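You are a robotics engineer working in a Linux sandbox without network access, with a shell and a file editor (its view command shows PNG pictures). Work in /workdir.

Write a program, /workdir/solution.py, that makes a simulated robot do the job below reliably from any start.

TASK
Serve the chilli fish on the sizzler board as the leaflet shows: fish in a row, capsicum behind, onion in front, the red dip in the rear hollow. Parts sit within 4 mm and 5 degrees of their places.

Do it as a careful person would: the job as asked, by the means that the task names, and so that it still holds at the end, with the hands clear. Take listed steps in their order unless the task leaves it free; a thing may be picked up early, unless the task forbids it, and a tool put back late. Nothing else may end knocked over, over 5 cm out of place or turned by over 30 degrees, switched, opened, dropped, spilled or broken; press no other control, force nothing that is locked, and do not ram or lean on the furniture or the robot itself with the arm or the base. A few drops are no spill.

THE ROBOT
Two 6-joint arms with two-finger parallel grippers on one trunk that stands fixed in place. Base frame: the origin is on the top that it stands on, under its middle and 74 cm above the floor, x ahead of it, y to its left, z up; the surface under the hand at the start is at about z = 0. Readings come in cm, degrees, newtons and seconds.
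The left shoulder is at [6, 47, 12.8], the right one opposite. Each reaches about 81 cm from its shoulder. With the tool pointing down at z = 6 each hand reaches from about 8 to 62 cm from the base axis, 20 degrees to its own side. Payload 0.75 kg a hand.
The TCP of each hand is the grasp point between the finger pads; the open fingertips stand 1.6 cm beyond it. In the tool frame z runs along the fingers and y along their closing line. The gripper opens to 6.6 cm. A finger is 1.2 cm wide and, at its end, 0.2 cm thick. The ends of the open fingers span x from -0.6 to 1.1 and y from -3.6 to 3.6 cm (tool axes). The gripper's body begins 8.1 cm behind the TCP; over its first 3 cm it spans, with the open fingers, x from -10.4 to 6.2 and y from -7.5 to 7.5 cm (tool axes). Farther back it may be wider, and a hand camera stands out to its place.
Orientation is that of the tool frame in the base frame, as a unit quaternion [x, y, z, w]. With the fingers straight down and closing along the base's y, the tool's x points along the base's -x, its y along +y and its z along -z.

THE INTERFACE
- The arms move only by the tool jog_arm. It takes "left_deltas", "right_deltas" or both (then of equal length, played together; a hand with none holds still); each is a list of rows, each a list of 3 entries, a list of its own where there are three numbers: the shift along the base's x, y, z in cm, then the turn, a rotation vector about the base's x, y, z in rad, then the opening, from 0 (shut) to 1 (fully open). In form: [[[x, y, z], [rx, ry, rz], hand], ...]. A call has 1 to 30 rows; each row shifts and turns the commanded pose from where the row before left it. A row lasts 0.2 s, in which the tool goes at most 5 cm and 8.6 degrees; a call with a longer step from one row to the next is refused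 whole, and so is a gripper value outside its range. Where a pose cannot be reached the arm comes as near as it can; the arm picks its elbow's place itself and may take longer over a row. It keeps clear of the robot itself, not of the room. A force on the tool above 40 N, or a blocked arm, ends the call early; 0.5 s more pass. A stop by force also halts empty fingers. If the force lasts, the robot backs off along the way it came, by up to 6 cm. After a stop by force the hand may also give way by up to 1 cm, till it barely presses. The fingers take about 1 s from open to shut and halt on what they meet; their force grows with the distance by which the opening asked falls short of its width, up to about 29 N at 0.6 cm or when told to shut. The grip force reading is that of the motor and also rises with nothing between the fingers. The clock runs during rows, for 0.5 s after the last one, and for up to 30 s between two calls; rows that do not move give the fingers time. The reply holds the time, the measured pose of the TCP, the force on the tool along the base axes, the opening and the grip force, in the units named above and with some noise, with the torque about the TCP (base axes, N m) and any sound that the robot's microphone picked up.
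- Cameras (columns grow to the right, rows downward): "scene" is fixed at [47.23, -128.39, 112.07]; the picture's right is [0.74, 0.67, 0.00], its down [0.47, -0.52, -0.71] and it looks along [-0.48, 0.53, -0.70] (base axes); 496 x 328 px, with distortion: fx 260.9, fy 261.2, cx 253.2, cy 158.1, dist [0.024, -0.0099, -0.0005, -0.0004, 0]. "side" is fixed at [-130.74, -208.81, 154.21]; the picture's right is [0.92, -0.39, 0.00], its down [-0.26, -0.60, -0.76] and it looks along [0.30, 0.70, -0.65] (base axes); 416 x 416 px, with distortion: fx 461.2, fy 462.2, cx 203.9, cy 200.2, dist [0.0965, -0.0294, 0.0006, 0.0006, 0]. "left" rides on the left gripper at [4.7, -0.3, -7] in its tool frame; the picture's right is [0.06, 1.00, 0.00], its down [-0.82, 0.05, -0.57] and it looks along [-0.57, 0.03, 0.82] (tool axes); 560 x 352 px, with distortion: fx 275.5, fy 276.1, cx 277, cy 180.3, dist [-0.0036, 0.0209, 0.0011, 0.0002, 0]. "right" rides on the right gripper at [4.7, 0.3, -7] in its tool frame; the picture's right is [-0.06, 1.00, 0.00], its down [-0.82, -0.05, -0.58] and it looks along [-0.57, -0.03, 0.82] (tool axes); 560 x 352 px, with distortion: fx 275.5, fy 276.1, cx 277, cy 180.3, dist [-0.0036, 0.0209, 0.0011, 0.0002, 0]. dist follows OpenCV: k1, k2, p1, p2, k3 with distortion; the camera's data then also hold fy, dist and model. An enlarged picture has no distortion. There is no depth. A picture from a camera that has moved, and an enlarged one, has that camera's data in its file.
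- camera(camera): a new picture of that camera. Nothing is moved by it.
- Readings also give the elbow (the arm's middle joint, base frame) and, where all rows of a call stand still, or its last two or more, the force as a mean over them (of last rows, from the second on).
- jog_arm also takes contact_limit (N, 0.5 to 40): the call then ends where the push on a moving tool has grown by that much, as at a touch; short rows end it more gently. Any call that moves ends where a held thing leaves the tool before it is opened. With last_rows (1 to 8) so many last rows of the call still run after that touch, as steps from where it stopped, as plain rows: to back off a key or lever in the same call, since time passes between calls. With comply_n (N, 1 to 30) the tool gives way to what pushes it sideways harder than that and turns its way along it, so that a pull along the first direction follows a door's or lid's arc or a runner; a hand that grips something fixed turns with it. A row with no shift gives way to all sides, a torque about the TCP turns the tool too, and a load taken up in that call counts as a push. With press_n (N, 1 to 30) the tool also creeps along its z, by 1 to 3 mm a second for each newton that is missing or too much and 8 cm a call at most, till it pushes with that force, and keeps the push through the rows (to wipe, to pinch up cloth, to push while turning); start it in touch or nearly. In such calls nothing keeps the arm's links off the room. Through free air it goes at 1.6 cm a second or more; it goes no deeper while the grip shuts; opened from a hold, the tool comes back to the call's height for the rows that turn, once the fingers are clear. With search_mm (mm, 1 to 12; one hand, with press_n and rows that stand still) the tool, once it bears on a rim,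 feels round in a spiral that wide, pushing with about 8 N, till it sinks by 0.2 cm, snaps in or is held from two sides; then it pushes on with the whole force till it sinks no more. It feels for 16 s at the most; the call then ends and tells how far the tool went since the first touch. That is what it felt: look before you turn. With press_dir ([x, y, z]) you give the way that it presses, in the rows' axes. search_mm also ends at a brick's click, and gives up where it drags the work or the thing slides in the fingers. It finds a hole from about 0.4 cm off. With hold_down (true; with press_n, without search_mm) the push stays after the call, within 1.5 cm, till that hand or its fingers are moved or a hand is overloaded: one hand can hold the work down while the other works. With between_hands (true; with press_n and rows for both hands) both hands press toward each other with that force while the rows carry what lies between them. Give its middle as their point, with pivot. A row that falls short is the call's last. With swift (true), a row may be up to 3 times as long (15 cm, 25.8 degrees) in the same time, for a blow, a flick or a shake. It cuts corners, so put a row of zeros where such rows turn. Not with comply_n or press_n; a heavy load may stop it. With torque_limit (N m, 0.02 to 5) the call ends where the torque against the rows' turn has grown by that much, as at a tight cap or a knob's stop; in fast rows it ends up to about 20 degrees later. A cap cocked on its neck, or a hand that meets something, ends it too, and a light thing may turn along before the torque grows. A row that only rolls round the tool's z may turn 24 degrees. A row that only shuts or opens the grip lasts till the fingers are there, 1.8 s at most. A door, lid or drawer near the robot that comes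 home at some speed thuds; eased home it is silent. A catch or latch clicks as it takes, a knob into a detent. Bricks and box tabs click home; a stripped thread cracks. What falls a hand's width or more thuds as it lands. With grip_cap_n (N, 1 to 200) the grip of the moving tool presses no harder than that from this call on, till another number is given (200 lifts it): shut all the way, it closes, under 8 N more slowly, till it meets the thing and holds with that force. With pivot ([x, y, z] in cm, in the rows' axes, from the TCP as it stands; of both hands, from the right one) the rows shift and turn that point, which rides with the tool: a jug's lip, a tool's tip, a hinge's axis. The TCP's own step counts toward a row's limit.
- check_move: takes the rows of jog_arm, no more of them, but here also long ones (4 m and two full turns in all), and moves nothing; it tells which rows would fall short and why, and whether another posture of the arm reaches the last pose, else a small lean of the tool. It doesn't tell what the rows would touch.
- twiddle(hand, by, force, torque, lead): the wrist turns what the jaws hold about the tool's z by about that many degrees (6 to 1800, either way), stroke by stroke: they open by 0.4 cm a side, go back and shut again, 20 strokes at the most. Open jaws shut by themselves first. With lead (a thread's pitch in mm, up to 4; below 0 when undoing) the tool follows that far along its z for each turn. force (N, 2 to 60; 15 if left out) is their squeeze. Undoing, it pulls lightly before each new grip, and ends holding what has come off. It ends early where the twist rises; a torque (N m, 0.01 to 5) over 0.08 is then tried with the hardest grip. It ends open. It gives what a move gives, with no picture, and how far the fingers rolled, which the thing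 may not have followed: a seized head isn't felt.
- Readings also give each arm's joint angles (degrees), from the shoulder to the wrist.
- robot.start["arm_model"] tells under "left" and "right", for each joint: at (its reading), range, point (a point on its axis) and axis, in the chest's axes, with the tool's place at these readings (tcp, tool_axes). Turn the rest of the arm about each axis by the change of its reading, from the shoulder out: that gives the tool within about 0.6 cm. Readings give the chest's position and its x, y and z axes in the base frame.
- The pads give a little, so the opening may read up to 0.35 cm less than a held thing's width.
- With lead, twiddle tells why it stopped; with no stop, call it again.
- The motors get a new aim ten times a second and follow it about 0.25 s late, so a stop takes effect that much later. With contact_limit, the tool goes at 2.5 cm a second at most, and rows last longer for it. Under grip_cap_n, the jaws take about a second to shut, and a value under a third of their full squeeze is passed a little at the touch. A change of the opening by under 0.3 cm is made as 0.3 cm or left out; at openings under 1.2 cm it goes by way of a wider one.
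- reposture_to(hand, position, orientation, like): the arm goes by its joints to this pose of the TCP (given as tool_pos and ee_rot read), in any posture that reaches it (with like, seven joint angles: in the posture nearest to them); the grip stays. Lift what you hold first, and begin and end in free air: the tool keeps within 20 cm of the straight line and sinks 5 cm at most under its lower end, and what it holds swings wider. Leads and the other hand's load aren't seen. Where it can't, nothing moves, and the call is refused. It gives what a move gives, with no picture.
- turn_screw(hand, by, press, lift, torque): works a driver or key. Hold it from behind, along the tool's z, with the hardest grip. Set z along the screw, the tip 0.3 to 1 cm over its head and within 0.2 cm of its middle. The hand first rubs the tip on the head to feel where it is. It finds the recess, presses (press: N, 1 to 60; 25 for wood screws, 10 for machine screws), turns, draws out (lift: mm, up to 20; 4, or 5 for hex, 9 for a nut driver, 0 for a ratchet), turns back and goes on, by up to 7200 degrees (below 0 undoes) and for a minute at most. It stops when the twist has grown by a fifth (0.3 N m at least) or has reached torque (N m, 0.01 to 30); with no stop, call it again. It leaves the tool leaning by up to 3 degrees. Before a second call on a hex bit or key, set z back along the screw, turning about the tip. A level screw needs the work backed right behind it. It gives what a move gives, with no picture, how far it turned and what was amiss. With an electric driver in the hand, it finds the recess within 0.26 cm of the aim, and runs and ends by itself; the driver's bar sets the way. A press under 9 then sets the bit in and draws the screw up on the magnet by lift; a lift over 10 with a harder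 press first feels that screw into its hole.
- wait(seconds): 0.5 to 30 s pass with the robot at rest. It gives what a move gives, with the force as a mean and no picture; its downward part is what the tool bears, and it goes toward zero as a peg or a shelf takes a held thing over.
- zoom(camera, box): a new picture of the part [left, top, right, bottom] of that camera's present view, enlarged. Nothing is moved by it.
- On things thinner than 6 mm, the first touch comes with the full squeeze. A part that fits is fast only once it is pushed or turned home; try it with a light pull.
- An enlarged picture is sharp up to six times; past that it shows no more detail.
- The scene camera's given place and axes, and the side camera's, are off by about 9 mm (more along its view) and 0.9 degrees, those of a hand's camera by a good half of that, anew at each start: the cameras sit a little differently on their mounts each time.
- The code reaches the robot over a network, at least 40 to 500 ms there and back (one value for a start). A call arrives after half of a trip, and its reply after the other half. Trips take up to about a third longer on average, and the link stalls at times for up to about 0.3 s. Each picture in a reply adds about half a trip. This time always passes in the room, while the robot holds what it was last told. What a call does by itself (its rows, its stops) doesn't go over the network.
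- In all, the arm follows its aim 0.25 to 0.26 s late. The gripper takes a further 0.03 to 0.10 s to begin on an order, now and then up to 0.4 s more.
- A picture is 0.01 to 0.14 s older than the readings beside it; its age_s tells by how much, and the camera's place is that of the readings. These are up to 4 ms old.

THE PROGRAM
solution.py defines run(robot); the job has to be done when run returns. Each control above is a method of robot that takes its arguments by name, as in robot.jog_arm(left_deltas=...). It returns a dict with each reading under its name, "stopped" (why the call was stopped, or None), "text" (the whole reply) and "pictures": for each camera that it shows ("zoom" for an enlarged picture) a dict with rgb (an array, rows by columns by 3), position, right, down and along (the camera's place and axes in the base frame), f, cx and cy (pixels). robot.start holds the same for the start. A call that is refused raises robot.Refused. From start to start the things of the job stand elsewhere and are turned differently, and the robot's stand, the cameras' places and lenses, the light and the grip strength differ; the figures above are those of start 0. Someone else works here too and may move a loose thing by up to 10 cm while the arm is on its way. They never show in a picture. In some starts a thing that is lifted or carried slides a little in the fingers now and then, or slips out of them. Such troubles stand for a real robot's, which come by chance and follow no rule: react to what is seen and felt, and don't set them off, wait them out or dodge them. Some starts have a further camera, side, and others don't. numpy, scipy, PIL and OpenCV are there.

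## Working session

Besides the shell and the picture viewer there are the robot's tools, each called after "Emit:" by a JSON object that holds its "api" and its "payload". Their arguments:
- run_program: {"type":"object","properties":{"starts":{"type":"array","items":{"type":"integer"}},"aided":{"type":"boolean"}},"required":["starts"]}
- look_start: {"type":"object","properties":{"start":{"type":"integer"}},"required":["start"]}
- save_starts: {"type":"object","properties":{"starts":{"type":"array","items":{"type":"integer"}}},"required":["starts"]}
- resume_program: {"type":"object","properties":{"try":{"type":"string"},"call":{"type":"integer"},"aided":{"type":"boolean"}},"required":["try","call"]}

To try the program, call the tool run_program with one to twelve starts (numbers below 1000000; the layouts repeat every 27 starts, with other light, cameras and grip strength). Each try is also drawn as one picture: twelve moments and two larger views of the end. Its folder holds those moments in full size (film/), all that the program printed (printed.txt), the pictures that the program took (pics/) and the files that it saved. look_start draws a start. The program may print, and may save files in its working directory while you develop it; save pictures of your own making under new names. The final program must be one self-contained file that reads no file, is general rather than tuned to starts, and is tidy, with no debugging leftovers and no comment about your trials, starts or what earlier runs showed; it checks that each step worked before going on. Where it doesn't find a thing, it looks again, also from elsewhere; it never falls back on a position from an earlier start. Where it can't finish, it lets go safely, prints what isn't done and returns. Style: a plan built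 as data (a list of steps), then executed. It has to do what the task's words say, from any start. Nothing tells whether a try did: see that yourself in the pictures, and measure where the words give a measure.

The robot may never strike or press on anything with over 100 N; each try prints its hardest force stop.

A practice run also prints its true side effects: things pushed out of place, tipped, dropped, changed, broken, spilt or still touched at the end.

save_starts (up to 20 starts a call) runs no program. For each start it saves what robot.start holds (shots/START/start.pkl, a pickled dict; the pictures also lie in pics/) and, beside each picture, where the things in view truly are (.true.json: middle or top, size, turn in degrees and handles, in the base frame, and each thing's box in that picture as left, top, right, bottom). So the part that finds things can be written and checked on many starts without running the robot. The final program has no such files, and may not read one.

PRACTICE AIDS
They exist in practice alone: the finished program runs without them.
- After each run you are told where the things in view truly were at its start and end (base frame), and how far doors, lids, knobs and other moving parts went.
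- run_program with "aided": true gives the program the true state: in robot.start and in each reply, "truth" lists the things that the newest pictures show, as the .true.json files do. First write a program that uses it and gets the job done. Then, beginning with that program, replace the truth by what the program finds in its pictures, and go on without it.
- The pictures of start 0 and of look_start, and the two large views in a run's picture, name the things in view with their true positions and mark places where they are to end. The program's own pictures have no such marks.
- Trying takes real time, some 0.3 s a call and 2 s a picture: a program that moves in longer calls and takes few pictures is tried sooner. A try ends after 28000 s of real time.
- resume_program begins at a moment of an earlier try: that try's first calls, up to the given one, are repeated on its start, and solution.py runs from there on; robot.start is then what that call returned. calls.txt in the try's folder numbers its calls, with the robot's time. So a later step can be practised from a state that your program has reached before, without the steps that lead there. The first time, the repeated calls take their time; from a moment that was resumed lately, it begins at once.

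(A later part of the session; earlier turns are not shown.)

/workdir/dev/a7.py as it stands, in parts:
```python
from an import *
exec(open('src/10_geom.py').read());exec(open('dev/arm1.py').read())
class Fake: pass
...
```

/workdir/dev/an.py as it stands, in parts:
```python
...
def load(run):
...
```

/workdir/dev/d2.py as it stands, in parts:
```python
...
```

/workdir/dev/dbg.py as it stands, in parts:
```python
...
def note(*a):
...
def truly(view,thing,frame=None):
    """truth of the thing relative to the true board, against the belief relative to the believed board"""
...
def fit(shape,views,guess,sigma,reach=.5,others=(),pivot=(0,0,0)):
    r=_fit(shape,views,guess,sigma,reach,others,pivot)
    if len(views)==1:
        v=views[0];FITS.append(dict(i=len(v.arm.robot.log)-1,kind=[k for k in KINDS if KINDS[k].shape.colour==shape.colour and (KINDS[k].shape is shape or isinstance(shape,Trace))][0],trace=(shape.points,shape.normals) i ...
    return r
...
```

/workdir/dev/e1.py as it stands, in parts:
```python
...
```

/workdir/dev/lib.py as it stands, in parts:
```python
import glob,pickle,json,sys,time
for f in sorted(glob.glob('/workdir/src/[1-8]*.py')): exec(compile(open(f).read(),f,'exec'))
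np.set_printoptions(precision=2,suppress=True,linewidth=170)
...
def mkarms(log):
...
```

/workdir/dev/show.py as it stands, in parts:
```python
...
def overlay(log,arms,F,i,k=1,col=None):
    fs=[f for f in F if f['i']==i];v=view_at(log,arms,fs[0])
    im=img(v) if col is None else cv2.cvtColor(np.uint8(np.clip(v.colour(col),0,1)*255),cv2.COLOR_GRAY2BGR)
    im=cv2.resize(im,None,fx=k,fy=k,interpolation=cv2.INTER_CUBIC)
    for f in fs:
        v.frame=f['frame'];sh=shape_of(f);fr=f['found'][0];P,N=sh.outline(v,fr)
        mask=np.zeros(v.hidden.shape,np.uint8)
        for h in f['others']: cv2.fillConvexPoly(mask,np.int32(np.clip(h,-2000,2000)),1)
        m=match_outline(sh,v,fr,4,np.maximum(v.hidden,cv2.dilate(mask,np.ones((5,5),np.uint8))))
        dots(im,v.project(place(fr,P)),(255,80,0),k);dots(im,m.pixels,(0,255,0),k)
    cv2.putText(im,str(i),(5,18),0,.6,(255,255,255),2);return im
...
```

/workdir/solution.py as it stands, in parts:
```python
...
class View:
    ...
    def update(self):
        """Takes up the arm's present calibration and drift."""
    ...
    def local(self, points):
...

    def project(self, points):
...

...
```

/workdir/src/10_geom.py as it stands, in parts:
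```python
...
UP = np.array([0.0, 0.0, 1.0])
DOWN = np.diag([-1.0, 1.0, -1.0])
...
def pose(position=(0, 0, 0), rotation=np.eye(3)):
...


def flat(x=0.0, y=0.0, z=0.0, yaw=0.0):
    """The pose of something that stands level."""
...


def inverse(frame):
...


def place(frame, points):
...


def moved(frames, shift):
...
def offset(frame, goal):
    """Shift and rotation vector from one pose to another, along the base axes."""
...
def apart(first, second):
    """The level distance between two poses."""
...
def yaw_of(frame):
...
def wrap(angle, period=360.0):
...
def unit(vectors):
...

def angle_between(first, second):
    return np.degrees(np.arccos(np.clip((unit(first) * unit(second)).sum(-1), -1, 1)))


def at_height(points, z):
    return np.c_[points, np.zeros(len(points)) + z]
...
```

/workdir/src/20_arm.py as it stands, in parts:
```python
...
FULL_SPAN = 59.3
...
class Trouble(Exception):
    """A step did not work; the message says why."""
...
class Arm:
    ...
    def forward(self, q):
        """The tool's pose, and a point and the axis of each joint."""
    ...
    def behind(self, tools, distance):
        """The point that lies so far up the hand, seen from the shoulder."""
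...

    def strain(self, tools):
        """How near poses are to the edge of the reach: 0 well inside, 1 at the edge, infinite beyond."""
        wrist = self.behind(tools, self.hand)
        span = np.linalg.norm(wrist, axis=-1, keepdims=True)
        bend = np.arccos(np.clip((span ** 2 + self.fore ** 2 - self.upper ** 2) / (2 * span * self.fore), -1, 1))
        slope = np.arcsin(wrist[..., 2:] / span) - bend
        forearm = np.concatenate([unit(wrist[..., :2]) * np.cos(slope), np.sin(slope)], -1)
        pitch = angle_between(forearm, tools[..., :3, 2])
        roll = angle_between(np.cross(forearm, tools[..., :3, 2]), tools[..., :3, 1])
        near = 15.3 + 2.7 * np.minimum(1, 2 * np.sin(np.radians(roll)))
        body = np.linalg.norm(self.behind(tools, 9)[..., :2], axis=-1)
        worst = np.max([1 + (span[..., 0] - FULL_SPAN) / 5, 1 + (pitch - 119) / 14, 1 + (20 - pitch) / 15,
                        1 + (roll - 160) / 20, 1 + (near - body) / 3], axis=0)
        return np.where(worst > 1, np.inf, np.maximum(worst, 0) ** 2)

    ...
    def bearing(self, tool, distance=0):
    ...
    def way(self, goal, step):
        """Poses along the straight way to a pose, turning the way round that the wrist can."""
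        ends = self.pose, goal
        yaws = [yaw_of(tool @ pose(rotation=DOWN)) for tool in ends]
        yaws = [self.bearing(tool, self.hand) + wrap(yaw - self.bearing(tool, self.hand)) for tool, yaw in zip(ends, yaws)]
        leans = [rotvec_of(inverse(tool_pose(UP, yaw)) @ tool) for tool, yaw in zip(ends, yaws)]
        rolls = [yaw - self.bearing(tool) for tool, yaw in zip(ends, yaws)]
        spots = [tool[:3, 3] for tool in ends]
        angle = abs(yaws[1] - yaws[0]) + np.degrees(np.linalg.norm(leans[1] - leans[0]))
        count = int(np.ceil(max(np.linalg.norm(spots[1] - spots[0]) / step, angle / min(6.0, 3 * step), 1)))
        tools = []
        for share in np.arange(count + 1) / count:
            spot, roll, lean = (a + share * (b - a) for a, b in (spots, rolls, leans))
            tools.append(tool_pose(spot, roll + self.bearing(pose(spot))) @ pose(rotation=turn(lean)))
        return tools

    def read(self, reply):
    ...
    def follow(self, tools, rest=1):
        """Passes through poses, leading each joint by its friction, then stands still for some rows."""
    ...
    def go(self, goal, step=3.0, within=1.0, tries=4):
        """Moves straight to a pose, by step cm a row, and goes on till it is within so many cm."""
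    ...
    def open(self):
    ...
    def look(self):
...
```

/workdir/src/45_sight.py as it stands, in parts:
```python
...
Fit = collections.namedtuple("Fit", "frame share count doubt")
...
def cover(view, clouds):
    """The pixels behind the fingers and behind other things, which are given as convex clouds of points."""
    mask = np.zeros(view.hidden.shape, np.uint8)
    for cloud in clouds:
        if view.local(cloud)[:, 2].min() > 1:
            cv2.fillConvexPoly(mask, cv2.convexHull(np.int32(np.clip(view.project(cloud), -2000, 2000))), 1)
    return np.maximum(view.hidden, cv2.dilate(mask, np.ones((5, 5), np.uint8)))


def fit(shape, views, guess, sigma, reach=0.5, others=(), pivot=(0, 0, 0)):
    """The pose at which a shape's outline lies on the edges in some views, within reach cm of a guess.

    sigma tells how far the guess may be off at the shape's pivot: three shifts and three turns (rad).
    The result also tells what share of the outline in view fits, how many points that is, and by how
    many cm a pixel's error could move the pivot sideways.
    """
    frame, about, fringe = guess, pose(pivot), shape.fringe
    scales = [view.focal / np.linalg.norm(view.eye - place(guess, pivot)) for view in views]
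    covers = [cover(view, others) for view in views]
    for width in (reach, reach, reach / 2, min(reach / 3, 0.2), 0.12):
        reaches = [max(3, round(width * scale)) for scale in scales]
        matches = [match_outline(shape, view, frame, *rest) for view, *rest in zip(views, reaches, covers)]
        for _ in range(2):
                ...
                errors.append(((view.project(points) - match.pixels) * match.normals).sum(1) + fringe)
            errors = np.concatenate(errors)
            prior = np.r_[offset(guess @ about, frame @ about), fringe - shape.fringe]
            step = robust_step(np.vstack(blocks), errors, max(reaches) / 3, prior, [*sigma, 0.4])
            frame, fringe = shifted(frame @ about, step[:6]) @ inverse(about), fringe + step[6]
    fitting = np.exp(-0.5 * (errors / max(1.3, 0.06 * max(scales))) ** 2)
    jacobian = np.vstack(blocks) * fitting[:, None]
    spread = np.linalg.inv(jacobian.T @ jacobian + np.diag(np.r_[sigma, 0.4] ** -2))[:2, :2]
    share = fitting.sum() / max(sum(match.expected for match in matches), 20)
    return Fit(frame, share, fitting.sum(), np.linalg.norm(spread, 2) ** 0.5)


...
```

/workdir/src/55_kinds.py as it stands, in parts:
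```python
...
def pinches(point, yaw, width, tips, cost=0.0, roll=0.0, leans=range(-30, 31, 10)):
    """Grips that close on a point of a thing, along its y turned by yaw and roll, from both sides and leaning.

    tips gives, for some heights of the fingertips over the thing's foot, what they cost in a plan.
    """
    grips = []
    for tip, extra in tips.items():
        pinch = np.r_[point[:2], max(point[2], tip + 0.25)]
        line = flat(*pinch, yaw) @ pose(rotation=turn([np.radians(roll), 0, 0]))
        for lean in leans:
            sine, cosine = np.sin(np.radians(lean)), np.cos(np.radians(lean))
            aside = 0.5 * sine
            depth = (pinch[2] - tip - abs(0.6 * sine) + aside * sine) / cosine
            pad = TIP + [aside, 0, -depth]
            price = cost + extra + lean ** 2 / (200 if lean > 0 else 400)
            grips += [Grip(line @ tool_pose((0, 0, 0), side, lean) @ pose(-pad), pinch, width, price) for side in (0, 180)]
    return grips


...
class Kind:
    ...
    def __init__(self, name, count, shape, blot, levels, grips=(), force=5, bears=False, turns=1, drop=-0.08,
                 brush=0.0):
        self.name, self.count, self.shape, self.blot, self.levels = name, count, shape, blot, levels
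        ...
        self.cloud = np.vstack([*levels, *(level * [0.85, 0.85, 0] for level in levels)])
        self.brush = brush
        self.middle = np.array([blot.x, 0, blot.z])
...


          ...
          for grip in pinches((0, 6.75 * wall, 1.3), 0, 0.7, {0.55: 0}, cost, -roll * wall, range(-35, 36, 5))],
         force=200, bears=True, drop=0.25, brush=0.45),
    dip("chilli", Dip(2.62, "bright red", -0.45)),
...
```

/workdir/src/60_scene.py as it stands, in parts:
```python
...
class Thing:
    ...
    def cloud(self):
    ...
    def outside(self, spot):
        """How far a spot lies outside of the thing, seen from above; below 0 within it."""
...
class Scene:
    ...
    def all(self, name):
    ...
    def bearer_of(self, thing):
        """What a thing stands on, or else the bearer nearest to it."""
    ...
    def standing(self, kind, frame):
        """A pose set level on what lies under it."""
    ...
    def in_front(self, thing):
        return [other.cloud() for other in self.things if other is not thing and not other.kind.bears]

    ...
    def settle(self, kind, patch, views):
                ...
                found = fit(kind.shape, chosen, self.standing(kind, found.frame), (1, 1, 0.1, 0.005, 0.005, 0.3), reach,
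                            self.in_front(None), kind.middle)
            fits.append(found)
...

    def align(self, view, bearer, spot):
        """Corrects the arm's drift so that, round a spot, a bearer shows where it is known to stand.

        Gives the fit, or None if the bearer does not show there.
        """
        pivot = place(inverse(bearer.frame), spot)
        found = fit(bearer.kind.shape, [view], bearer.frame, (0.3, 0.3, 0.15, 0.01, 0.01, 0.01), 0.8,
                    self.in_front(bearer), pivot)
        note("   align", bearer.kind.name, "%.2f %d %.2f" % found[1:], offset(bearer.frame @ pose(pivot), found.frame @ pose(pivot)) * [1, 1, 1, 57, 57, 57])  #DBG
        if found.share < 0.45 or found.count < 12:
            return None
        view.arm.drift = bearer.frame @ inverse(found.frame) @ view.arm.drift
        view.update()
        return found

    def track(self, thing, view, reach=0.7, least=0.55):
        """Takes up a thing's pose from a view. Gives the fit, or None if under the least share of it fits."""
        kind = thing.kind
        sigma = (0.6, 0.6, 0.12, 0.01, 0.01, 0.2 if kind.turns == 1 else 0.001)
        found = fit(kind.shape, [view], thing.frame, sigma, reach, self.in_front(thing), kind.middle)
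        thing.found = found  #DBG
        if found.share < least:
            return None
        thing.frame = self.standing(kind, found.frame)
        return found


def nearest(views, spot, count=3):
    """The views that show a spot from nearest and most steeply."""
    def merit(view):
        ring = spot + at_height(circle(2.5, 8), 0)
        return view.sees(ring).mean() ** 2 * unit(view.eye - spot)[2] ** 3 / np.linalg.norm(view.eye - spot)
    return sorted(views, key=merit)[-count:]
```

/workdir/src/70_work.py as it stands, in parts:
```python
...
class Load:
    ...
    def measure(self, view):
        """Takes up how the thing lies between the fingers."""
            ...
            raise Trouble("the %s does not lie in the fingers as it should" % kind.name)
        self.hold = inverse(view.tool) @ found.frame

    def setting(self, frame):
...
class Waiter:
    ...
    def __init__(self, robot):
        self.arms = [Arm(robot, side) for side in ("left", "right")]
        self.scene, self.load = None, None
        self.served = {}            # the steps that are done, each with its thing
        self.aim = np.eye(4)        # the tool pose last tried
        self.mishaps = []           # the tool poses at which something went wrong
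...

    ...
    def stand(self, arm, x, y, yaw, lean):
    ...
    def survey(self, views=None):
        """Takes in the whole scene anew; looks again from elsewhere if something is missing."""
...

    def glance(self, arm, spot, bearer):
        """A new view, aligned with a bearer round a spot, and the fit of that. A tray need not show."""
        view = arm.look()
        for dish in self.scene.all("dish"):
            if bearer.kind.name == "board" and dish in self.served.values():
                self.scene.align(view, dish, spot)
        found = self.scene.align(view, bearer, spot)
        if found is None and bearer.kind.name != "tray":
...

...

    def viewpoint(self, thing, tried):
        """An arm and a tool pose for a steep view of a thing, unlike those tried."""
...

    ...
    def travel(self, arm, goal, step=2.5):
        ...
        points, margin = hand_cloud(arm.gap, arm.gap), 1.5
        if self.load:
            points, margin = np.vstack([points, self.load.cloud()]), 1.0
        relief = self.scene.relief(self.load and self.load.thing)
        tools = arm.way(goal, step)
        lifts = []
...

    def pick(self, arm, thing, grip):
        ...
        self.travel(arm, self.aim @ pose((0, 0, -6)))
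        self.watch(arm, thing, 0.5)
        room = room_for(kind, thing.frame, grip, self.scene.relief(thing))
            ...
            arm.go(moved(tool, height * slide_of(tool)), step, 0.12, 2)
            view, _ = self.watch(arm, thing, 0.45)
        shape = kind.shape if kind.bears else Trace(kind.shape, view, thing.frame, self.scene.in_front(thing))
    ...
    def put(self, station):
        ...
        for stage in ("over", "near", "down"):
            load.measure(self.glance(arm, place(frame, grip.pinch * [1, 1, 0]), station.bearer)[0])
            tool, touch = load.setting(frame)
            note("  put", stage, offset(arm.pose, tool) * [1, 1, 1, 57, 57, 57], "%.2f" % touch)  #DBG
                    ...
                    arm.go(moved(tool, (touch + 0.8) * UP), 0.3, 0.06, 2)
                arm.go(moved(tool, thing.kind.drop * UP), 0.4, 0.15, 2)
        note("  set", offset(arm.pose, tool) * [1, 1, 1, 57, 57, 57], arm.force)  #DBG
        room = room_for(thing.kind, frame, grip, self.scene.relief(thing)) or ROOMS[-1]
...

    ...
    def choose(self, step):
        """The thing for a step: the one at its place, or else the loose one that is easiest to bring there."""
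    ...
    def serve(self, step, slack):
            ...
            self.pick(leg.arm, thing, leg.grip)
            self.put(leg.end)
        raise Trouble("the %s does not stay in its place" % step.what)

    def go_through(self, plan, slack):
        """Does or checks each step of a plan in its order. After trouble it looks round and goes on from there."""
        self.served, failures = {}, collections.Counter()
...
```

View /workdir/start0/pics/000_left.png

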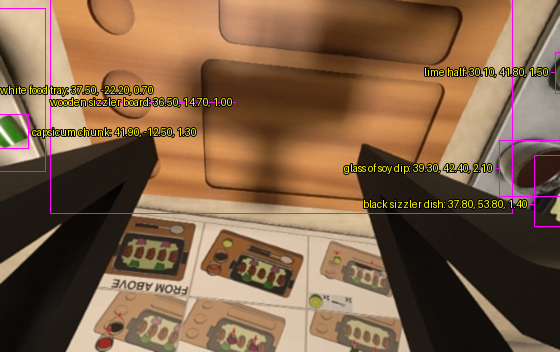

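```bash
cd /workdir; for n in 25 1 16 8 9 7; do echo == $n; grep -B2 -E '^  set' runs/016_start$n/notes.txt | cut -c1-150; done; grep -A12 'CHECK dish 0 33.97' runs/016_start7/notes.txt | cut -c1-170;grep -A8 'CHECK dish 0 33.99' runs/016_start7/notes.txt | cut -c1-170; python3 dev/d2.py runs/016_start8 76 82 2>&1 | cut -c1-200 | tail -12
```

```text
== 25
   feel 1 0.99 22 0.10 [ -0.17   0.     0.06   0.45 -12.92  -0.28] tilt 13.2 gap 0.49 TRUE-est [-0.09 -0.15 -0.18] yaw -0.1 tilt 13 pic 76
  put down [-0.05 -0.13 -3.81 -0.13  0.19 -0.24] 2.91
  set [-0.05  0.05 -0.32  0.07  0.35  0.1 ] [ 4.6 -0.9  8. ]
== 1
   feel 1 0.85 16 0.10 [ -0.07  -0.02   0.02  -0.04 -16.6    1.38] tilt 17.2 gap 0.49 TRUE-est [-0.08  0.06 -0.59] yaw 0.4 tilt 15 pic 78
  put down [-0.   -0.04 -4.22  0.05  0.08 -0.48] 3.71
  set [-0.04  0.02 -0.85  0.85 -0.21 -0.38] [ 0.3  0.4 10.4]
== 16
   feel 1 1.00 29 0.09 [ -0.16   0.02   0.01  -2.2  -12.79   0.46] tilt 13.0 gap 0.36 TRUE-est [ 0.11  0.07 -0.02] yaw 0.1 tilt 13 pic 74
  put down [ 0.02  0.02 -3.82 -0.3  -0.3   0.21] 3.05
  set [ 0.01  0.07 -0.54  0.55  0.33 -0.64] [-2.2  0.9  2.2]
== 8
   feel 1 1.00 31 0.09 [ -0.17  -0.02   0.06  -0.71 -10.52   1.59] tilt 10.6 gap 0.45 TRUE-est [ 0.24 -0.1  -0.07] yaw 0.0 tilt 10 pic 76
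  put down [-0.   -0.01 -3.31 -0.09 -0.19 -0.04] 2.51
  set [-0.01  0.13 -0.78  0.76  0.01 -0.41] [-1.9  2.7  3.9]
== 9
   feel 1 1.00 28 0.09 [ -0.14  -0.     0.04   0.81 -15.78   2.8 ] tilt 16.3 gap 0.54 TRUE-est [ 0.25  0.19 -0.15] yaw 0.8 tilt 15 pic 79
  put down [-0.07 -0.02 -4.67  0.21  0.12 -0.12] 3.58
  set [ 0.03  0.22 -0.81  0.24 -0.07 -0.45] [-6.2  3.3  3.1]
== 7
   feel 1 1.00 19 0.10 [-0.36 -0.03 -0.5  -0.96 -7.93  2.81] tilt 8.4 gap 0.42 TRUE-est [0.43 0.1  0.24] yaw 0.2 tilt 9 pic 157
  put down [ 0.14  0.23 -2.91 -0.01  0.07  0.03] 1.91
  set [ 0.18  0.09 -0.49  0.05 -0.1   0.01] [-7.8  4.  -3.2]
CHECK dish 0 33.97 93.7 t=106 far
LEG left [0.   6.75 1.3 ] 0.70 tip 0.83 lean 23 cost 11.2 [36.35 36.83] -> [38.66  2.94  1.4 ] -92
   align tray 0.98 66 0.15 [-0.   -0.17  0.01 -0.08 -0.   -0.14]
   watch dish 0.99 57 0.07 [36.38 36.73  0.4 ] 1.7 TRUE-est [ 0.22  0.2  -0.  ] yaw -0.7 tilt 0 pic 60
   align tray 0.30 5 0.30 [ 0.   -0.03  0.    0.   -0.   -0.  ]
   watch dish 0.98 39 0.07 [36.37 36.73  0.4 ] 1.6 TRUE-est [ 0.23  0.2  -0.  ] yaw -0.6 tilt 0 pic 63
GO FAILED 64 [ 0.   -0.48 -1.55  0.2  -0.11  0.06] [35.7  43.72  2.49] [-1.5  1.1  1.3] 0.7337858307205438 [ -6.21  -9.22 146.56  45.44  25.16 140.94]
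TROUBLE dish a pose is out of the left arm's reach
find board 0.64 [35.6 -1.6] 0.90
find tray 0.77 [36.4 33.2] 0.95
find tray 0.55 [ 37.6 -35.6] 0.91
find tray 0.31 [42.   7.6] 0.08
find tray 0.56 [ 40.8 -38.8] 0.69
CHECK dish 0 33.99 93.8 t=192 far
LEG left [0.   6.75 1.3 ] 0.70 tip 0.76 lean -19 cost 13.6 [36.29 36.82] -> [38.62  2.9   1.4 ] -92
   align tray 0.91 52 0.24 [-0.16 -0.3  -0.07  0.31  0.27 -0.06]
   watch dish 0.99 45 0.13 [36.41 36.8   0.4 ] 1.5 TRUE-est [ 0.33  0.11 -0.  ] yaw -0.8 tilt 0 pic 97
   align tray 0.99 31 0.26 [ 0.03 -0.04  0.02 -0.03 -0.1  -0.07]
   watch dish 0.80 15 0.21 [36.45 36.84  0.4 ] 1.1 TRUE-est [ 0.29  0.06 -0.  ] yaw -0.4 tilt 0 pic 101
   align tray 0.92 30 0.27 [-0.05 -0.04 -0.05  0.02  0.16  0.01]
   watch dish 0.35 6 0.27 [36.45 36.84  0.4 ] 1.1 TRUE-est [ 0.29  0.06 -0.  ] yaw -0.4 tilt 0 pic 104
TROUBLE dish the dish is not where it was
Traceback (most recent call last):
  File "/workdir/dev/d2.py", line 2, in <module>
    run=sorted(glob.glob('runs/*'+sys.argv[1]))[-1];log=load(run);a,b=int(sys.argv[2]),int(sys.argv[3])
        ~~~~~~~~~~~~~~~~~~~~~~~~~~~~~~~~~~~~~~~^^^^
IndexError: list index out of range
```

```bash
cd /workdir; cat > dev/e2.py <<'E'
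from lib import *
log=load('runs/016_start7');a=mkarms(log)['left']
print(np.degrees(a.range).T,a.upper,a.fore,a.hand,a.shoulder)
for i in range(60,68):
    o=log[i]['out']
    if 'left_tool_pos' in o:
        a.read(o);print(i,a.pose[:3,3],np.degrees(a.reading),'span %.1f'%np.linalg.norm(a.behind(a.pose,a.hand)),'body %.1f'%np.hypot(*a.behind(a.pose,9)[:2]),o['text'][:110] if 'reach' in o['text'] else '')
for e in (140,143,146,147,148,150):
    q=a.reading.copy();q[2]=np.radians(e);print(e,np.linalg.norm(a.forward(q)[1][4]-a.shoulder))
print(open('runs/016_start7/notes.txt').read().split('\n')[2][-90:])
E
python3 dev/e2.py 2>&1 | tail -22
```

```text
[[-175. -104.    2. -175. -105. -175.]
 [ 175.   70.  178.  175.  126.  175.]] 30.590465834962366 29.99596806239132 19.972468550482184 [ 5.99 47.01 12.82]
61 [33.27 45.8   7.67] [-11.102 -20.621 147.459  34.517  34.681 149.485] span 22.6 body 23.4 
62 [35.73 44.16  4.  ] [ -6.214  -9.224 146.561  45.44   25.164 140.943] span 23.0 body 25.9 
64 [35.82 44.15  3.99] [ -6.16   -9.078 146.479  45.699  25.01  140.719] span 23.1 body 26.0 
65 [35.74 45.69  8.56] [ -9.918 -16.605 141.924  33.113  36.07  152.794] span 25.3 body 26.0 
66 [24.24 16.82 20.7 ] [52.695  2.121 92.394 10.926 90.991 78.123] span 46.0 body 36.0 
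67 [22.03 11.87 22.73] [60.856  8.839 79.616  9.029 97.205 63.573] span 50.1 body 39.4 
140 26.188082608066246
143 24.749345642325057
146 23.293705573389037
147 22.804910024654543
148 22.314386127985056
150 21.328305142668636
.   1.01 0.96] [-0.73 -0.26 -0.02  1.58  0.77 -2.62] [-0.85 -0.2   0.04  2.09  0.46 -2.61]
```

```bash
cd /workdir; python3 - <<'E'
def sub(f,a,b):
    s=open('/workdir/src/'+f).read();assert a in s,(f,a);open('/workdir/src/'+f,'w').write(s.replace(a,b))
sub('20_arm.py','''    def strain(self, tools):
        """How near poses are to the edge of the reach: 0 well inside, 1 at the edge, infinite beyond."""
        wrist = self.behind(tools, self.hand)
        span = np.linalg.norm(wrist, axis=-1, keepdims=True)
        bend = np.arccos(np.clip((span ** 2 + self.fore ** 2 - self.upper ** 2) / (2 * span * self.fore), -1, 1))
        slope = np.arcsin(wrist[..., 2:] / span) - bend
        forearm = np.concatenate([unit(wrist[..., :2]) * np.cos(slope), np.sin(slope)], -1)
        pitch = angle_between(forearm, tools[..., :3, 2])
        roll = angle_between(np.cross(forearm, tools[..., :3, 2]), tools[..., :3, 1])
        near = 15.3 + 2.7 * np.minimum(1, 2 * np.sin(np.radians(roll)))
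        body = np.linalg.norm(self.behind(tools, 9)[..., :2], axis=-1)
        worst = np.max([1 + (span[..., 0] - FULL_SPAN) / 5, 1 + (pitch - 119) / 14, 1 + (20 - pitch) / 15,
                        1 + (roll - 160) / 20, 1 + (near - body) / 3], axis=0)
''','''    def wrist(self, tools):
        """For poses: how far the wrist is from the shoulder, and by how many degrees it is bent and rolled."""
        wrist = self.behind(tools, self.hand)
        span = np.linalg.norm(wrist, axis=-1, keepdims=True)
        bend = np.arccos(np.clip((span ** 2 + self.fore ** 2 - self.upper ** 2) / (2 * span * self.fore), -1, 1))
        slope = np.arcsin(wrist[..., 2:] / span) - bend
        forearm = np.concatenate([unit(wrist[..., :2]) * np.cos(slope), np.sin(slope)], -1)
        x, y, z = np.moveaxis((forearm[..., None] * tools[..., :3, :3]).sum(-2), -1, 0)
        return span[..., 0], np.degrees(np.arccos(np.clip(z, -1, 1))), np.degrees(np.arctan2(-y, -x))

    def strain(self, tools):
        """How near poses are to the edge of the reach: 0 well inside, 1 at the edge, infinite beyond."""
        span, pitch, roll = self.wrist(tools)
        near = 15.3 + 2.7 * np.minimum(1, 2 * np.abs(np.sin(np.radians(roll))))
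        body = np.linalg.norm(self.behind(tools, 9)[..., :2], axis=-1)
        worst = np.max([1 + (span - FULL_SPAN) / 5, 1 + (pitch - 119) / 14, 1 + (20 - pitch) / 15,
                        1 + (np.abs(roll) - 160) / 20, 1 + (near - body) / 3], axis=0)
''')
sub('20_arm.py','''        yaws = [yaw_of(tool @ pose(rotation=DOWN)) for tool in ends]
        yaws = [self.bearing(tool, self.hand) + wrap(yaw - self.bearing(tool, self.hand)) for tool, yaw in zip(ends, yaws)]
''','''        rough = [self.bearing(tool, self.hand) + self.wrist(tool)[2] for tool in ends]
        yaws = [yaw + wrap(yaw_of(tool @ pose(rotation=DOWN)) - yaw) for tool, yaw in zip(ends, rough)]
''')
sub('10_geom.py','''def angle_between(first, second):
    return np.degrees(np.arccos(np.clip((unit(first) * unit(second)).sum(-1), -1, 1)))


''','')
sub('45_sight.py','''        if view.local(cloud)[:, 2].min() > 1:
            cv2.fillConvexPoly(mask, cv2.convexHull(np.int32(np.clip(view.project(cloud), -2000, 2000))), 1)''','''        if view.local(cloud)[:, 2].mean() > 2:
            cv2.fillConvexPoly(mask, cv2.convexHull(np.int32(np.clip(view.project(cloud), -20000, 20000))), 1)''')
sub('45_sight.py','''    The result also tells what share of the outline in view fits, how many points that is, and by how
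    many cm a pixel's error could move the pivot sideways.''','''    The result also tells what share of the outline in view fits, how many of its points are in view,
    and by how many cm a pixel's error could move the pivot sideways.''')
sub('45_sight.py','''    share = fitting.sum() / max(sum(match.expected for match in matches), 20)
    return Fit(frame, share, fitting.sum(), np''','''    count = sum(match.expected for match in matches)
    return Fit(frame, fitting.sum() / max(count, 20), count, np''')
sub('55_kinds.py','lean ** 2 / (200 if lean > 0 else 400)','lean ** 2 / (200 if lean > 0 else 150 if roll else 400)')
sub('55_kinds.py','''                 brush=0.0):''','''                 brush=0.0, rubs=()):''')
sub('55_kinds.py','self.brush = brush','self.brush, self.rubs = brush, rubs')
sub('55_kinds.py','drop=0.25, brush=0.45)','drop=0.25, brush=0.45, rubs=[(0, -0.45), (0, 0.4)])')
sub('60_scene.py','''        return [other.cloud() for other in self.things if other is not thing and not other.kind.bears]''','''        """The clouds of the things that may hide some of a thing."""
        return [other.cloud() for other in self.things
                if other is not thing and other.kind.grips and not (other.kind.bears and thing.kind.grips)]''')
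sub('60_scene.py','self.in_front(None), kind.middle','self.in_front(Thing(kind, patch)), kind.middle')
sub('60_scene.py','''        """Corrects the arm's drift so that, round a spot, a bearer shows where it is known to stand.

        Gives the fit, or None if the bearer does not show there.
        """''','''        """Corrects the arm's drift so that, round a spot, a bearer shows where it is known to stand. Gives the doubt."""''')
sub('60_scene.py','''        if found.share < 0.45 or found.count < 12:
            return None
''','''        if found.share < 0.4 and found.count > 30 and bearer.kind.name != "tray":
            raise Trouble("the %s is not where it was" % bearer.kind.name)
        if found.share < 0.55:
            return np.inf
''')
sub('60_scene.py','''        view.update()
        return found
''','''        view.update()
        return found.doubt
''')
s=open('/workdir/src/60_scene.py').read()
a=s.index('    def track(');b=s.index('def nearest(')
s=s[:a]+'''    def sight(self, thing, view, reach=0.7):
        """Fits a standing thing in a view, near where it was last seen."""
        kind = thing.kind
        sigma = (0.6, 0.6, 0.12, 0.01, 0.01, 0.2 if kind.turns == 1 else 0.001)
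        return fit(kind.shape, [view], thing.frame, sigma, reach, self.in_front(thing), kind.middle)


'''+s[b:]
open('/workdir/src/60_scene.py','w').write(s)
s=open('/workdir/src/70_work.py').read()
a=s.index('    def glance(');b=s.index('    def viewpoint(')
s=s[:a]+'''    def align(self, view, bearer, spot):
        """Aligns a view with a bearer round a spot; a served dish helps with the board. Gives the doubt."""
        for dish in self.scene.all("dish"):
            if bearer.kind.name == "board" and dish in self.served.values():
                self.scene.align(view, dish, spot)
        return self.scene.align(view, bearer, spot)

    def watch(self, arm, thing, known=False):
        """Measures a standing thing and its neighbours from where the hand is. Gives the view and the doubt.

        If the thing's place is known already, it is the arm's drift that is corrected by it.
        """
        kind, view, bearer = thing.kind, arm.look(), self.scene.bearer_of(thing)
        spot = place(thing.frame, kind.middle)
        doubt = self.align(view, bearer, spot)
        found = self.scene.sight(thing, view)
        note("   watch", kind.name, "%.2f %d %.2f" % found[1:], found.frame[:3, 3], "%.1f" % yaw_of(found.frame), truly(view, thing, found.frame))  #DBG
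        if found.share < (0.45 if known else 0.55):
            if known and found.count < 22:
                return view, np.inf
            raise Trouble("the %s is not where it was" % kind.name)
        seen = place(found.frame, kind.middle)
        if not known:
            thing.frame = self.scene.standing(kind, found.frame)
        elif abs(wrap(yaw_of(found.frame) - yaw_of(thing.frame))) > 3:
            thing.frame = flat(*spot, yaw_of(found.frame)) @ pose(-kind.middle)
        on_tray = bearer.kind.name == "tray"
        arm.drift = moved(arm.drift, (place(thing.frame, kind.middle) - seen) * [1, 1, on_tray or np.isinf(doubt)])
        view.update()
        for other in self.scene.things:
            if other not in (thing, *self.served.values()) and not other.kind.bears and other.outside(spot) < 6:
                near = self.scene.sight(other, view, 0.4)
                if near.share > 0.55:
                    other.frame = self.scene.standing(other.kind, near.frame)
        return view, 0.0 if on_tray else max(found.doubt, doubt)

'''+s[b:]
s=s.replace('self.watch(arm, thing, 0.5)','self.watch(arm, thing, known=True)').replace('self.watch(arm, thing, 0.45)','self.watch(arm, thing, known=True)')
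s=s.replace('''            load.measure(self.glance(arm, place(frame, grip.pinch * [1, 1, 0]), station.bearer)[0])
''','''            view = arm.look()
            load.measure(view)
            if apart(load.origin, frame) > 1.5 or abs(wrap(yaw_of(load.origin) - yaw_of(frame))) > 20:
                self.align(view, station.bearer, place(frame, grip.pinch * [1, 1, 0]))
''')
s=s.replace('''        self.hold = inverse(view.tool) @ found.frame
''','''        self.hold, self.thing.frame = inverse(view.tool) @ found.frame, found.frame
''')
s=s.replace('''                arm.go(moved(tool, thing.kind.drop * UP), 0.4, 0.15, 2)
''','''                for rub in thing.kind.rubs:
                    arm.follow(arm.way(moved(tool, thing.kind.drop * UP), 0.4)[1:] if rub is thing.kind.rubs[0] else [], 1)
                    arm.follow(arm.way(moved(tool, frame[:3, :2] @ rub + thing.kind.drop * UP), 0.25)[1:], 3)
                    note("  rub", offset(arm.pose, tool) * [1, 1, 1, 57, 57, 57], arm.force)  #DBG
                arm.go(moved(tool, thing.kind.drop * UP), 0.4, 0.15, 1 if thing.kind.rubs else 2)
''')
s=s.replace('''                for rub in thing.kind.rubs:
                    arm.follow(arm.way(moved(tool, thing.kind.drop * UP), 0.4)[1:] if rub is thing.kind.rubs[0] else [], 1)
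''','''                for rub in thing.kind.rubs:
''')
s=s.replace('''            self.put(leg.end)
''','''            self.put(leg.end)
            if thing.kind.bears and apart(leg.start, leg.end.frame) > 1.5:
                self.survey()
                thing = self.choose(step)
''')
s=s.replace('''        self.load = None
        for arm in self.arms:
            if arm.pose''','''        if self.load:
            self.load.thing.frame, self.load = self.load.origin, None
        for arm in self.arms:
            if arm.pose''')
open('/workdir/src/70_work.py','w').write(s)
sub('55_kinds.py','rubs=[(0, -0.45), (0, 0.4)]','rubs=[(0, 0), (0, -0.45), (0, 0.4)]')
E
cat > dev/e3.py <<'E'
from lib import *
log=load('runs/016_start7');a=mkarms(log)['left']
for i in (20,40,61,62,66,100,157):
    a.read(log[i]['state']);print(np.degrees(a.reading),np.array(a.wrist(a.pose)),wrap(yaw_of(a.pose@pose(rotation=DOWN))-a.bearing(a.pose,a.hand)))
E
python3 dev/e3.py | tail; sed -i 's/if v.local(o)\[:,2\].min()>1/if v.local(o)[:,2].mean()>2/' dev/dbg.py; sed -i 's/-2000,2000/-20000,20000/' dev/show.py dev/d12.py; dev/mk2.sh; python3 dev/e1.py 2>&1 | head -9; python3 -m pyflakes solution.py 2>&1 | head
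```

```text
[ 18.7   -28.902 116.818  -0.095  91.803  18.881] [36.624 91.759 18.933] 18.9362845521772
[ 18.677 -29.211 116.916  -0.06   91.759  18.859] [36.582 91.715 18.91 ] 18.91248873985529
[-11.102 -20.621 147.459  34.517  34.681 149.485] [ 22.595  34.721 149.554] 175.0662910650276
[ -6.214  -9.224 146.561  45.44   25.164 140.943] [ 23.034  25.205 141.043] 179.71581257130617
[52.695  2.121 92.394 10.926 90.991 78.123] [46.009 90.975 78.182] 78.51979219758425
[  1.068  -8.325 141.249  16.209  27.244  -8.501] [25.579 27.179 -8.494] 4.686701037732661
[ 38.558  58.461  30.897  29.139  90.228 131.007] [ 59.706  90.308 131.086] 130.8233737834086
loaded peak 136 MB now 136 MB cpu 1 s
calibrated peak 216 MB now 216 MB cpu 9 s
dish peak 216 MB now 216 MB cpu 9 s
fish peak 216 MB now 216 MB cpu 11 s
capsicum peak 216 MB now 216 MB cpu 11 s
onion peak 216 MB now 216 MB cpu 11 s
spoon peak 216 MB now 216 MB cpu 11 s
mount left 1.00
mount right 1.00
python3.13: No module named pyflakes
```

Emit:
{"api": "run_program", "payload": {"starts": [25,1,8,9,16,7], "aided": true}}

```text
start 25: the program ran to its end; ended at 2744 s after 1567 calls; force stops 0; side effects: none; picture: runs/017_start25/film.png
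truly, at the start (base frame, cm): wooden sizzler board middle [35.7, 17.0, 1.0], turned -88.0 degrees; black sizzler dish middle [37.3, 54.8, 1.4], turned 0.0 degrees; glazed chilli fish piece middle [27.0, -8.3, 1.6], turned -10.0 degrees; glazed chilli fish piece middle [27.2, -14.7, 1.6], turned 15.0 degrees; glazed chilli fish piece middle [27.4, -24.0, 1.6], turned -64.0 degrees; glazed chilli fish piece middle [39.9, -9.3, 1.6], turned 93.0 degrees; glazed chilli fish piece middle [34.5, -15.0, 1.6], turned -5.0 degrees; capsicum chunk middle [46.8, -7.5, 1.3], turned 38.0 degrees; capsicum chunk middle [46.6, -28.6, 0.9], turned -173.0 degrees; red onion chunk middle [41.2, -16.3, 1.3], turned 51.0 degrees; red onion chunk middle [47.5, -14.5, 1.3], turned -100.0 degrees; glass of chilli dip middle [47.0, 43.3, 2.1], turned -90.0 degrees; glass of soy dip middle [38.0, 43.3, 2.1], turned -90.0 degrees; lime half middle [28.7, 43.4, 1.5], turned -90.0 degrees; black handled serving spoon middle [42.0, -23.3, 1.1], turned -180.0 degrees; white food tray middle [37.5, -15.5, 0.7], turned -90.0 degrees
truly, at the end (base frame, cm): wooden sizzler board middle [36.1, 16.8, 1.0], turned -89.0 degrees; black sizzler dish middle [38.6, 21.3, 2.4], turned -89.0 degrees; glazed chilli fish piece middle [38.5, 29.2, 3.1], turned 1.0 degrees; glazed chilli fish piece middle [38.7, 25.4, 3.1], turned -1.0 degrees; glazed chilli fish piece middle [39.0, 13.1, 3.1], turned 2.0 degrees; glazed chilli fish piece middle [38.7, 21.2, 3.1], turned 1.0 degrees; glazed chilli fish piece middle [38.8, 17.1, 3.1], turned 1.0 degrees; capsicum chunk middle [42.5, 25.7, 2.8], turned -90.0 degrees; capsicum chunk middle [42.8, 16.7, 2.8], turned -91.0 degrees; red onion chunk middle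 [34.5, 16.8, 2.8], turned -90.0 degrees; red onion chunk middle [34.6, 25.7, 2.8], turned -91.0 degrees; glass of chilli dip middle [43.0, 3.1, 3.1], turned -137.0 degrees; glass of soy dip middle [36.1, 3.1, 3.1], turned -106.0 degrees; lime half middle [29.4, 2.8, 2.5], turned -136.0 degrees; black handled serving spoon middle [28.6, 21.5, 2.1], turned -90.0 degrees; yellow napkin middle [36.1, -41.0, 0.6], its own corners [[28.7, -40.8, 0.1], [18.4, -50.4, 0.2], [37.1, -34.7, 0.2], [55.5, -34.3, 0.9]], 54% lying open
Not done: spoon on the board at (-4.8, -7.8)

start 1: the program ran to its end; ended at 4576 s after 2626 calls; force stops 0; side effects: none; picture: runs/017_start1/film.png
truly, at the start (base frame, cm): wooden sizzler board middle [33.7, 3.3, 1.0], turned -92.0 degrees; black sizzler dish middle [38.5, 41.8, 1.4], turned 0.0 degrees; glazed chilli fish piece middle [28.0, -24.4, 1.6], turned -10.0 degrees; glazed chilli fish piece middle [28.2, -30.8, 1.6], turned 15.0 degrees; glazed chilli fish piece middle [28.0, -37.4, 1.6], turned -20.0 degrees; glazed chilli fish piece middle [35.3, -24.6, 1.6], turned 10.0 degrees; glazed chilli fish piece middle [35.5, -31.1, 1.6], turned -5.0 degrees; capsicum chunk middle [43.3, -34.2, 1.3], turned 178.0 degrees; capsicum chunk middle [49.3, -33.6, 1.3], turned 43.0 degrees; red onion chunk middle [49.8, -22.0, 1.3], turned -57.0 degrees; red onion chunk middle [47.1, -28.7, 1.3], turned -179.0 degrees; glass of chilli dip middle [48.3, 30.3, 2.1], turned -90.0 degrees; glass of soy dip middle [39.3, 30.3, 2.1], turned -90.0 degrees; lime half middle [30.0, 30.3, 1.5], turned -90.0 degrees; black handled serving spoon middle [43.1, -39.4, 1.1], turned -180.0 degrees; white food tray middle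 [38.5, -31.6, 0.7], turned -90.0 degrees
truly, at the end (base frame, cm): wooden sizzler board middle [33.8, 3.3, 1.0], turned -92.0 degrees; black sizzler dish middle [36.4, 7.9, 2.4], turned -92.0 degrees; glazed chilli fish piece middle [36.3, -0.3, 3.4], turned 176.0 degrees; glazed chilli fish piece middle [36.5, 7.8, 3.1], turned -1.0 degrees; glazed chilli fish piece middle [36.5, 12.0, 3.1], turned -4.0 degrees; glass of chilli dip middle [40.0, -10.7, 3.1], turned 43.0 degrees; glass of soy dip middle [33.1, -10.5, 3.1], turned -23.0 degrees; lime half middle [26.3, -10.3, 2.5], turned 43.0 degrees; black handled serving spoon middle [26.0, 8.5, 2.1], turned -92.0 degrees; grey serving tray middle [38.5, 38.2, 0.7], turned -90.0 degrees; white food tray middle [38.6, -31.7, 0.7], turned -90.0 degrees; yellow napkin middle [36.1, -56.0, 0.6], its own corners [[28.6, -55.8, 0.1], [18.4, -65.4, 0.2], [37.1, -49.8, 0.2], [55.5, -49.3, 0.9]], 54% lying open
Not done: fish on the dish at (8.2, 0.0)
Not done: spoon on the board at (-4.8, -7.8)

start 8: the program ran to its end; ended at 5302 s after 3025 calls; force stops 0; side effects: none; picture: runs/017_start8/film.png
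truly, at the start (base frame, cm): wooden sizzler board middle [30.1, -2.9, 1.0], turned -92.0 degrees; black sizzler dish middle [33.6, 38.7, 1.4], turned -10.0 degrees; glazed chilli fish piece middle [22.0, -28.3, 1.6], turned -10.0 degrees; glazed chilli fish piece middle [22.2, -34.7, 1.6], turned 15.0 degrees; glazed chilli fish piece middle [22.0, -41.3, 1.6], turned -20.0 degrees; glazed chilli fish piece middle [29.3, -28.5, 1.6], turned 10.0 degrees; glazed chilli fish piece middle [29.5, -35.0, 1.6], turned -5.0 degrees; capsicum chunk middle [42.9, -35.5, 1.3], turned 78.0 degrees; capsicum chunk middle [33.5, -49.2, 0.9], turned -109.0 degrees; red onion chunk middle [35.3, -25.4, 1.3], turned -151.0 degrees; red onion chunk middle [36.9, -35.2, 1.3], turned 178.0 degrees; glass of chilli dip middle [41.2, 25.6, 2.1], turned -100.0 degrees; glass of soy dip middle [32.4, 27.2, 2.1], turned -100.0 degrees; lime half middle [23.2, 28.8, 1.5], turned -100.0 degrees; black handled serving spoon middle [37.0, -43.3, 1.1], turned -180.0 degrees; white food tray middle [32.5, -35.5, 0.7], turned -90.0 degrees
truly, at the end (base frame, cm): wooden sizzler board middle [30.2, -2.9, 1.0], turned -92.0 degrees; black sizzler dish middle [33.1, 1.6, 2.4], turned -92.0 degrees; glazed chilli fish piece middle [33.3, 5.7, 3.1], turned -2.0 degrees; glazed chilli fish piece middle [32.9, -2.4, 3.1], turned -3.0 degrees; glazed chilli fish piece middle [32.9, -6.5, 3.1], turned -1.0 degrees; glazed chilli fish piece middle [33.2, 9.9, 3.1], turned -2.0 degrees; glazed chilli fish piece middle [33.0, 1.6, 3.1], turned -2.0 degrees; capsicum chunk middle [37.2, 6.1, 2.7], turned -90.0 degrees; capsicum chunk middle [36.9, -3.0, 2.8], turned -93.0 degrees; red onion chunk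 middle [28.9, -2.7, 2.8], turned -92.0 degrees; red onion chunk middle [29.1, 6.2, 2.8], turned -92.0 degrees; glass of chilli dip middle [36.4, -17.0, 3.1], turned 112.0 degrees; glass of soy dip middle [29.4, -16.5, 3.1], turned 106.0 degrees; lime half middle [22.9, -16.4, 2.5], turned -14.0 degrees; black handled serving spoon middle [22.6, 2.1, 2.1], turned -93.0 degrees; white food tray middle [32.9, -35.5, 0.7], turned -90.0 degrees
Not done: spoon on the board at (-4.8, -7.8)

start 9: the program ran to its end; ended at 2674 s after 1325 calls; force stops 1, the hardest at 40 N; side effects: none; picture: runs/017_start9/film.png
truly, at the start (base frame, cm): wooden sizzler board middle [35.2, 3.7, 1.0], turned -85.0 degrees; black sizzler dish middle [38.6, 45.0, 1.4], turned -11.0 degrees; glazed chilli fish piece middle [38.8, -37.2, 1.6], turned 37.0 degrees; glazed chilli fish piece middle [27.2, -29.7, 1.6], turned 15.0 degrees; glazed chilli fish piece middle [27.8, -21.0, 1.6], turned 15.0 degrees; glazed chilli fish piece middle [34.3, -23.5, 1.6], turned 10.0 degrees; glazed chilli fish piece middle [34.5, -30.0, 1.6], turned -5.0 degrees; capsicum chunk middle [42.3, -21.2, 1.3], turned 125.0 degrees; red onion chunk middle [42.4, -29.9, 1.3], turned 134.0 degrees; red onion chunk middle [47.5, -29.5, 1.3], turned -100.0 degrees; glass of chilli dip middle [46.1, 31.8, 2.1], turned -101.0 degrees; glass of soy dip middle [37.2, 33.5, 2.1], turned -101.0 degrees; lime half middle [28.1, 35.3, 1.5], turned -101.0 degrees; black handled serving spoon middle [47.7, -43.7, 0.7], turned 179.0 degrees; white food tray middle [37.5, -30.5, 0.7], turned -90.0 degrees; sizzler leaflet middle [62.2, 4.0, 13.3], turned -90.0 degrees
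truly, at the end (base frame, cm): wooden sizzler board middle [35.2, 3.8, 1.0], turned -85.0 degrees; black sizzler dish middle [37.4, 8.6, 2.4], turned -84.0 degrees; glazed chilli fish piece middle [38.0, 4.7, 3.1], turned 4.0 degrees; glazed chilli fish piece middle [37.7, 8.7, 3.1], turned 5.0 degrees; glazed chilli fish piece middle [36.7, 16.8, 3.1], turned 5.0 degrees; glazed chilli fish piece middle [37.1, 12.8, 3.1], turned 4.0 degrees; glazed chilli fish piece middle [38.2, 0.8, 3.1], turned 4.0 degrees; capsicum chunk middle [41.0, 13.4, 2.8], turned -84.0 degrees; capsicum chunk middle [41.9, 4.5, 2.8], turned -86.0 degrees; red onion chunk middle [33.0, 12.5, 2.8], turned -86.0 degrees; red onion chunk middle [34.0, 3.7, 2.8], turned -84.0 degrees; glass of chilli dip middle [43.3, -9.3, 3.1], turned 69.0 degrees; glass of soy dip middle [36.4, -10.1, 3.1], turned 47.0 degrees; lime half middle [29.6, -10.8, 2.5], turned 40.0 degrees; black handled serving spoon middle [47.7, -43.7, 0.7], turned 179.0 degrees; grey serving tray middle [37.9, 41.5, 0.7], turned -101.0 degrees
Not done: spoon on the board at (-4.8, -7.8)

start 16: the program ran to its end; ended at 2911 s after 1389 calls; force stops 0; side effects: none; picture: runs/017_start16/film.png
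truly, at the start (base frame, cm): wooden sizzler board middle [33.8, 3.0, 1.0], turned -97.0 degrees; black sizzler dish middle [37.5, 40.1, 1.4], turned 0.0 degrees; glazed chilli fish piece middle [26.7, -21.3, 1.6], turned 93.0 degrees; glazed chilli fish piece middle [26.5, -28.9, 1.6], turned 20.0 degrees; glazed chilli fish piece middle [27.0, -36.3, 1.6], turned -20.0 degrees; glazed chilli fish piece middle [38.9, -21.4, 1.6], turned -52.0 degrees; glazed chilli fish piece middle [34.5, -30.0, 1.6], turned -5.0 degrees; capsicum chunk middle [46.6, -20.8, 1.3], turned 121.0 degrees; capsicum chunk middle [41.0, -29.5, 1.3], turned -100.0 degrees; red onion chunk middle [46.1, -28.6, 1.3], turned 107.0 degrees; red onion chunk middle [45.8, -44.1, 0.9], turned -22.0 degrees; glass of chilli dip middle [47.3, 28.6, 2.1], turned -90.0 degrees; glass of soy dip middle [38.3, 28.6, 2.1], turned -90.0 degrees; lime half middle [29.0, 28.6, 1.5], turned -90.0 degrees; black handled serving spoon middle [42.0, -38.3, 1.1], turned -180.0 degrees; white food tray middle [37.5, -30.5, 0.7], turned -90.0 degrees
truly, at the end (base frame, cm): wooden sizzler board middle [33.8, 3.1, 1.0], turned -97.0 degrees; black sizzler dish middle [36.9, 7.3, 2.4], turned -96.0 degrees; glazed chilli fish piece middle [35.9, -0.9, 3.1], turned -6.0 degrees; glazed chilli fish piece middle [37.5, 11.3, 3.1], turned -6.0 degrees; glazed chilli fish piece middle [36.9, 7.3, 3.1], turned -7.0 degrees; glazed chilli fish piece middle [36.4, 3.1, 3.1], turned -7.0 degrees; glazed chilli fish piece middle [37.7, 15.4, 3.1], turned -8.0 degrees; capsicum chunk middle [40.5, 2.4, 2.8], turned -98.0 degrees; capsicum chunk middle [41.3, 11.3, 2.8], turned -98.0 degrees; red onion chunk middle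 [33.4, 12.2, 2.8], turned -95.0 degrees; red onion chunk middle [32.3, 3.2, 2.8], turned -97.0 degrees; glass of chilli dip middle [38.7, -11.5, 3.1], turned -168.0 degrees; glass of soy dip middle [31.9, -10.5, 3.1], turned -169.0 degrees; lime half middle [25.2, -9.7, 2.5], turned -7.0 degrees; black handled serving spoon middle [26.7, 8.7, 2.1], turned -97.0 degrees; grey serving tray middle [37.5, 36.5, 0.7], turned -90.0 degrees
Not done: spoon on the board at (-4.8, -7.8)

start 7: the program ran to its end; ended at 3474 s after 1674 calls; force stops 0; side effects: none; picture: runs/017_start7/film.png
truly, at the start (base frame, cm): wooden sizzler board middle [35.9, -1.6, 1.0], turned -92.0 degrees; black sizzler dish middle [36.6, 36.8, 1.4], turned 1.0 degrees; glazed chilli fish piece middle [27.1, -26.0, 1.6], turned -50.0 degrees; glazed chilli fish piece middle [27.2, -34.7, 1.6], turned 15.0 degrees; glazed chilli fish piece middle [27.3, -44.6, 1.6], turned 166.0 degrees; glazed chilli fish piece middle [34.3, -28.5, 1.6], turned 10.0 degrees; glazed chilli fish piece middle [33.5, -37.6, 1.6], turned 83.0 degrees; capsicum chunk middle [40.7, -31.2, 1.3], turned 8.0 degrees; capsicum chunk middle [42.7, -49.1, 0.9], turned -116.0 degrees; red onion chunk middle [49.4, -31.1, 1.3], turned 59.0 degrees; red onion chunk middle [49.7, -38.2, 1.3], turned -15.0 degrees; glass of chilli dip middle [46.6, 25.5, 2.1], turned -89.0 degrees; glass of soy dip middle [37.6, 25.3, 2.1], turned -89.0 degrees; black handled serving spoon middle [42.0, -43.3, 1.1], turned -180.0 degrees; white food tray middle [37.5, -35.5, 0.7], turned -90.0 degrees; sizzler leaflet middle [64.1, 1.1, 13.3], turned -91.0 degrees
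truly, at the end (base frame, cm): wooden sizzler board middle [35.9, -1.5, 1.0], turned -92.0 degrees; black sizzler dish middle [38.7, 2.9, 2.4], turned -91.0 degrees; glazed chilli fish piece middle [38.6, -5.2, 3.1], turned -1.0 degrees; glazed chilli fish piece middle [38.9, 7.0, 3.1], turned -1.0 degrees; glazed chilli fish piece middle [38.6, -1.3, 3.1], turned -2.0 degrees; glazed chilli fish piece middle [38.9, 10.9, 3.1], turned -1.0 degrees; glazed chilli fish piece middle [38.8, 2.9, 3.1], turned -2.0 degrees; capsicum chunk middle [43.0, 7.4, 2.8], turned -91.0 degrees; capsicum chunk middle [42.6, -1.6, 2.8], turned -94.0 degrees; red onion chunk middle [34.7, 7.4, 2.8], turned -92.0 degrees; red onion chunk middle [34.5, -1.4, 2.8], turned -91.0 degrees; glass of chilli dip middle [42.3, -15.6, 3.1], turned -151.0 degrees; glass of soy dip middle [35.2, -15.2, 3.1], turned -174.0 degrees; lime half middle [28.6, -15.0, 2.5], turned -97.0 degrees; black handled serving spoon middle [28.7, 3.0, 2.1], turned -94.0 degrees; white food tray middle [37.6, -35.3, 0.7], turned -90.0 degrees
Not done: spoon on the board at (-4.8, -7.8)
```

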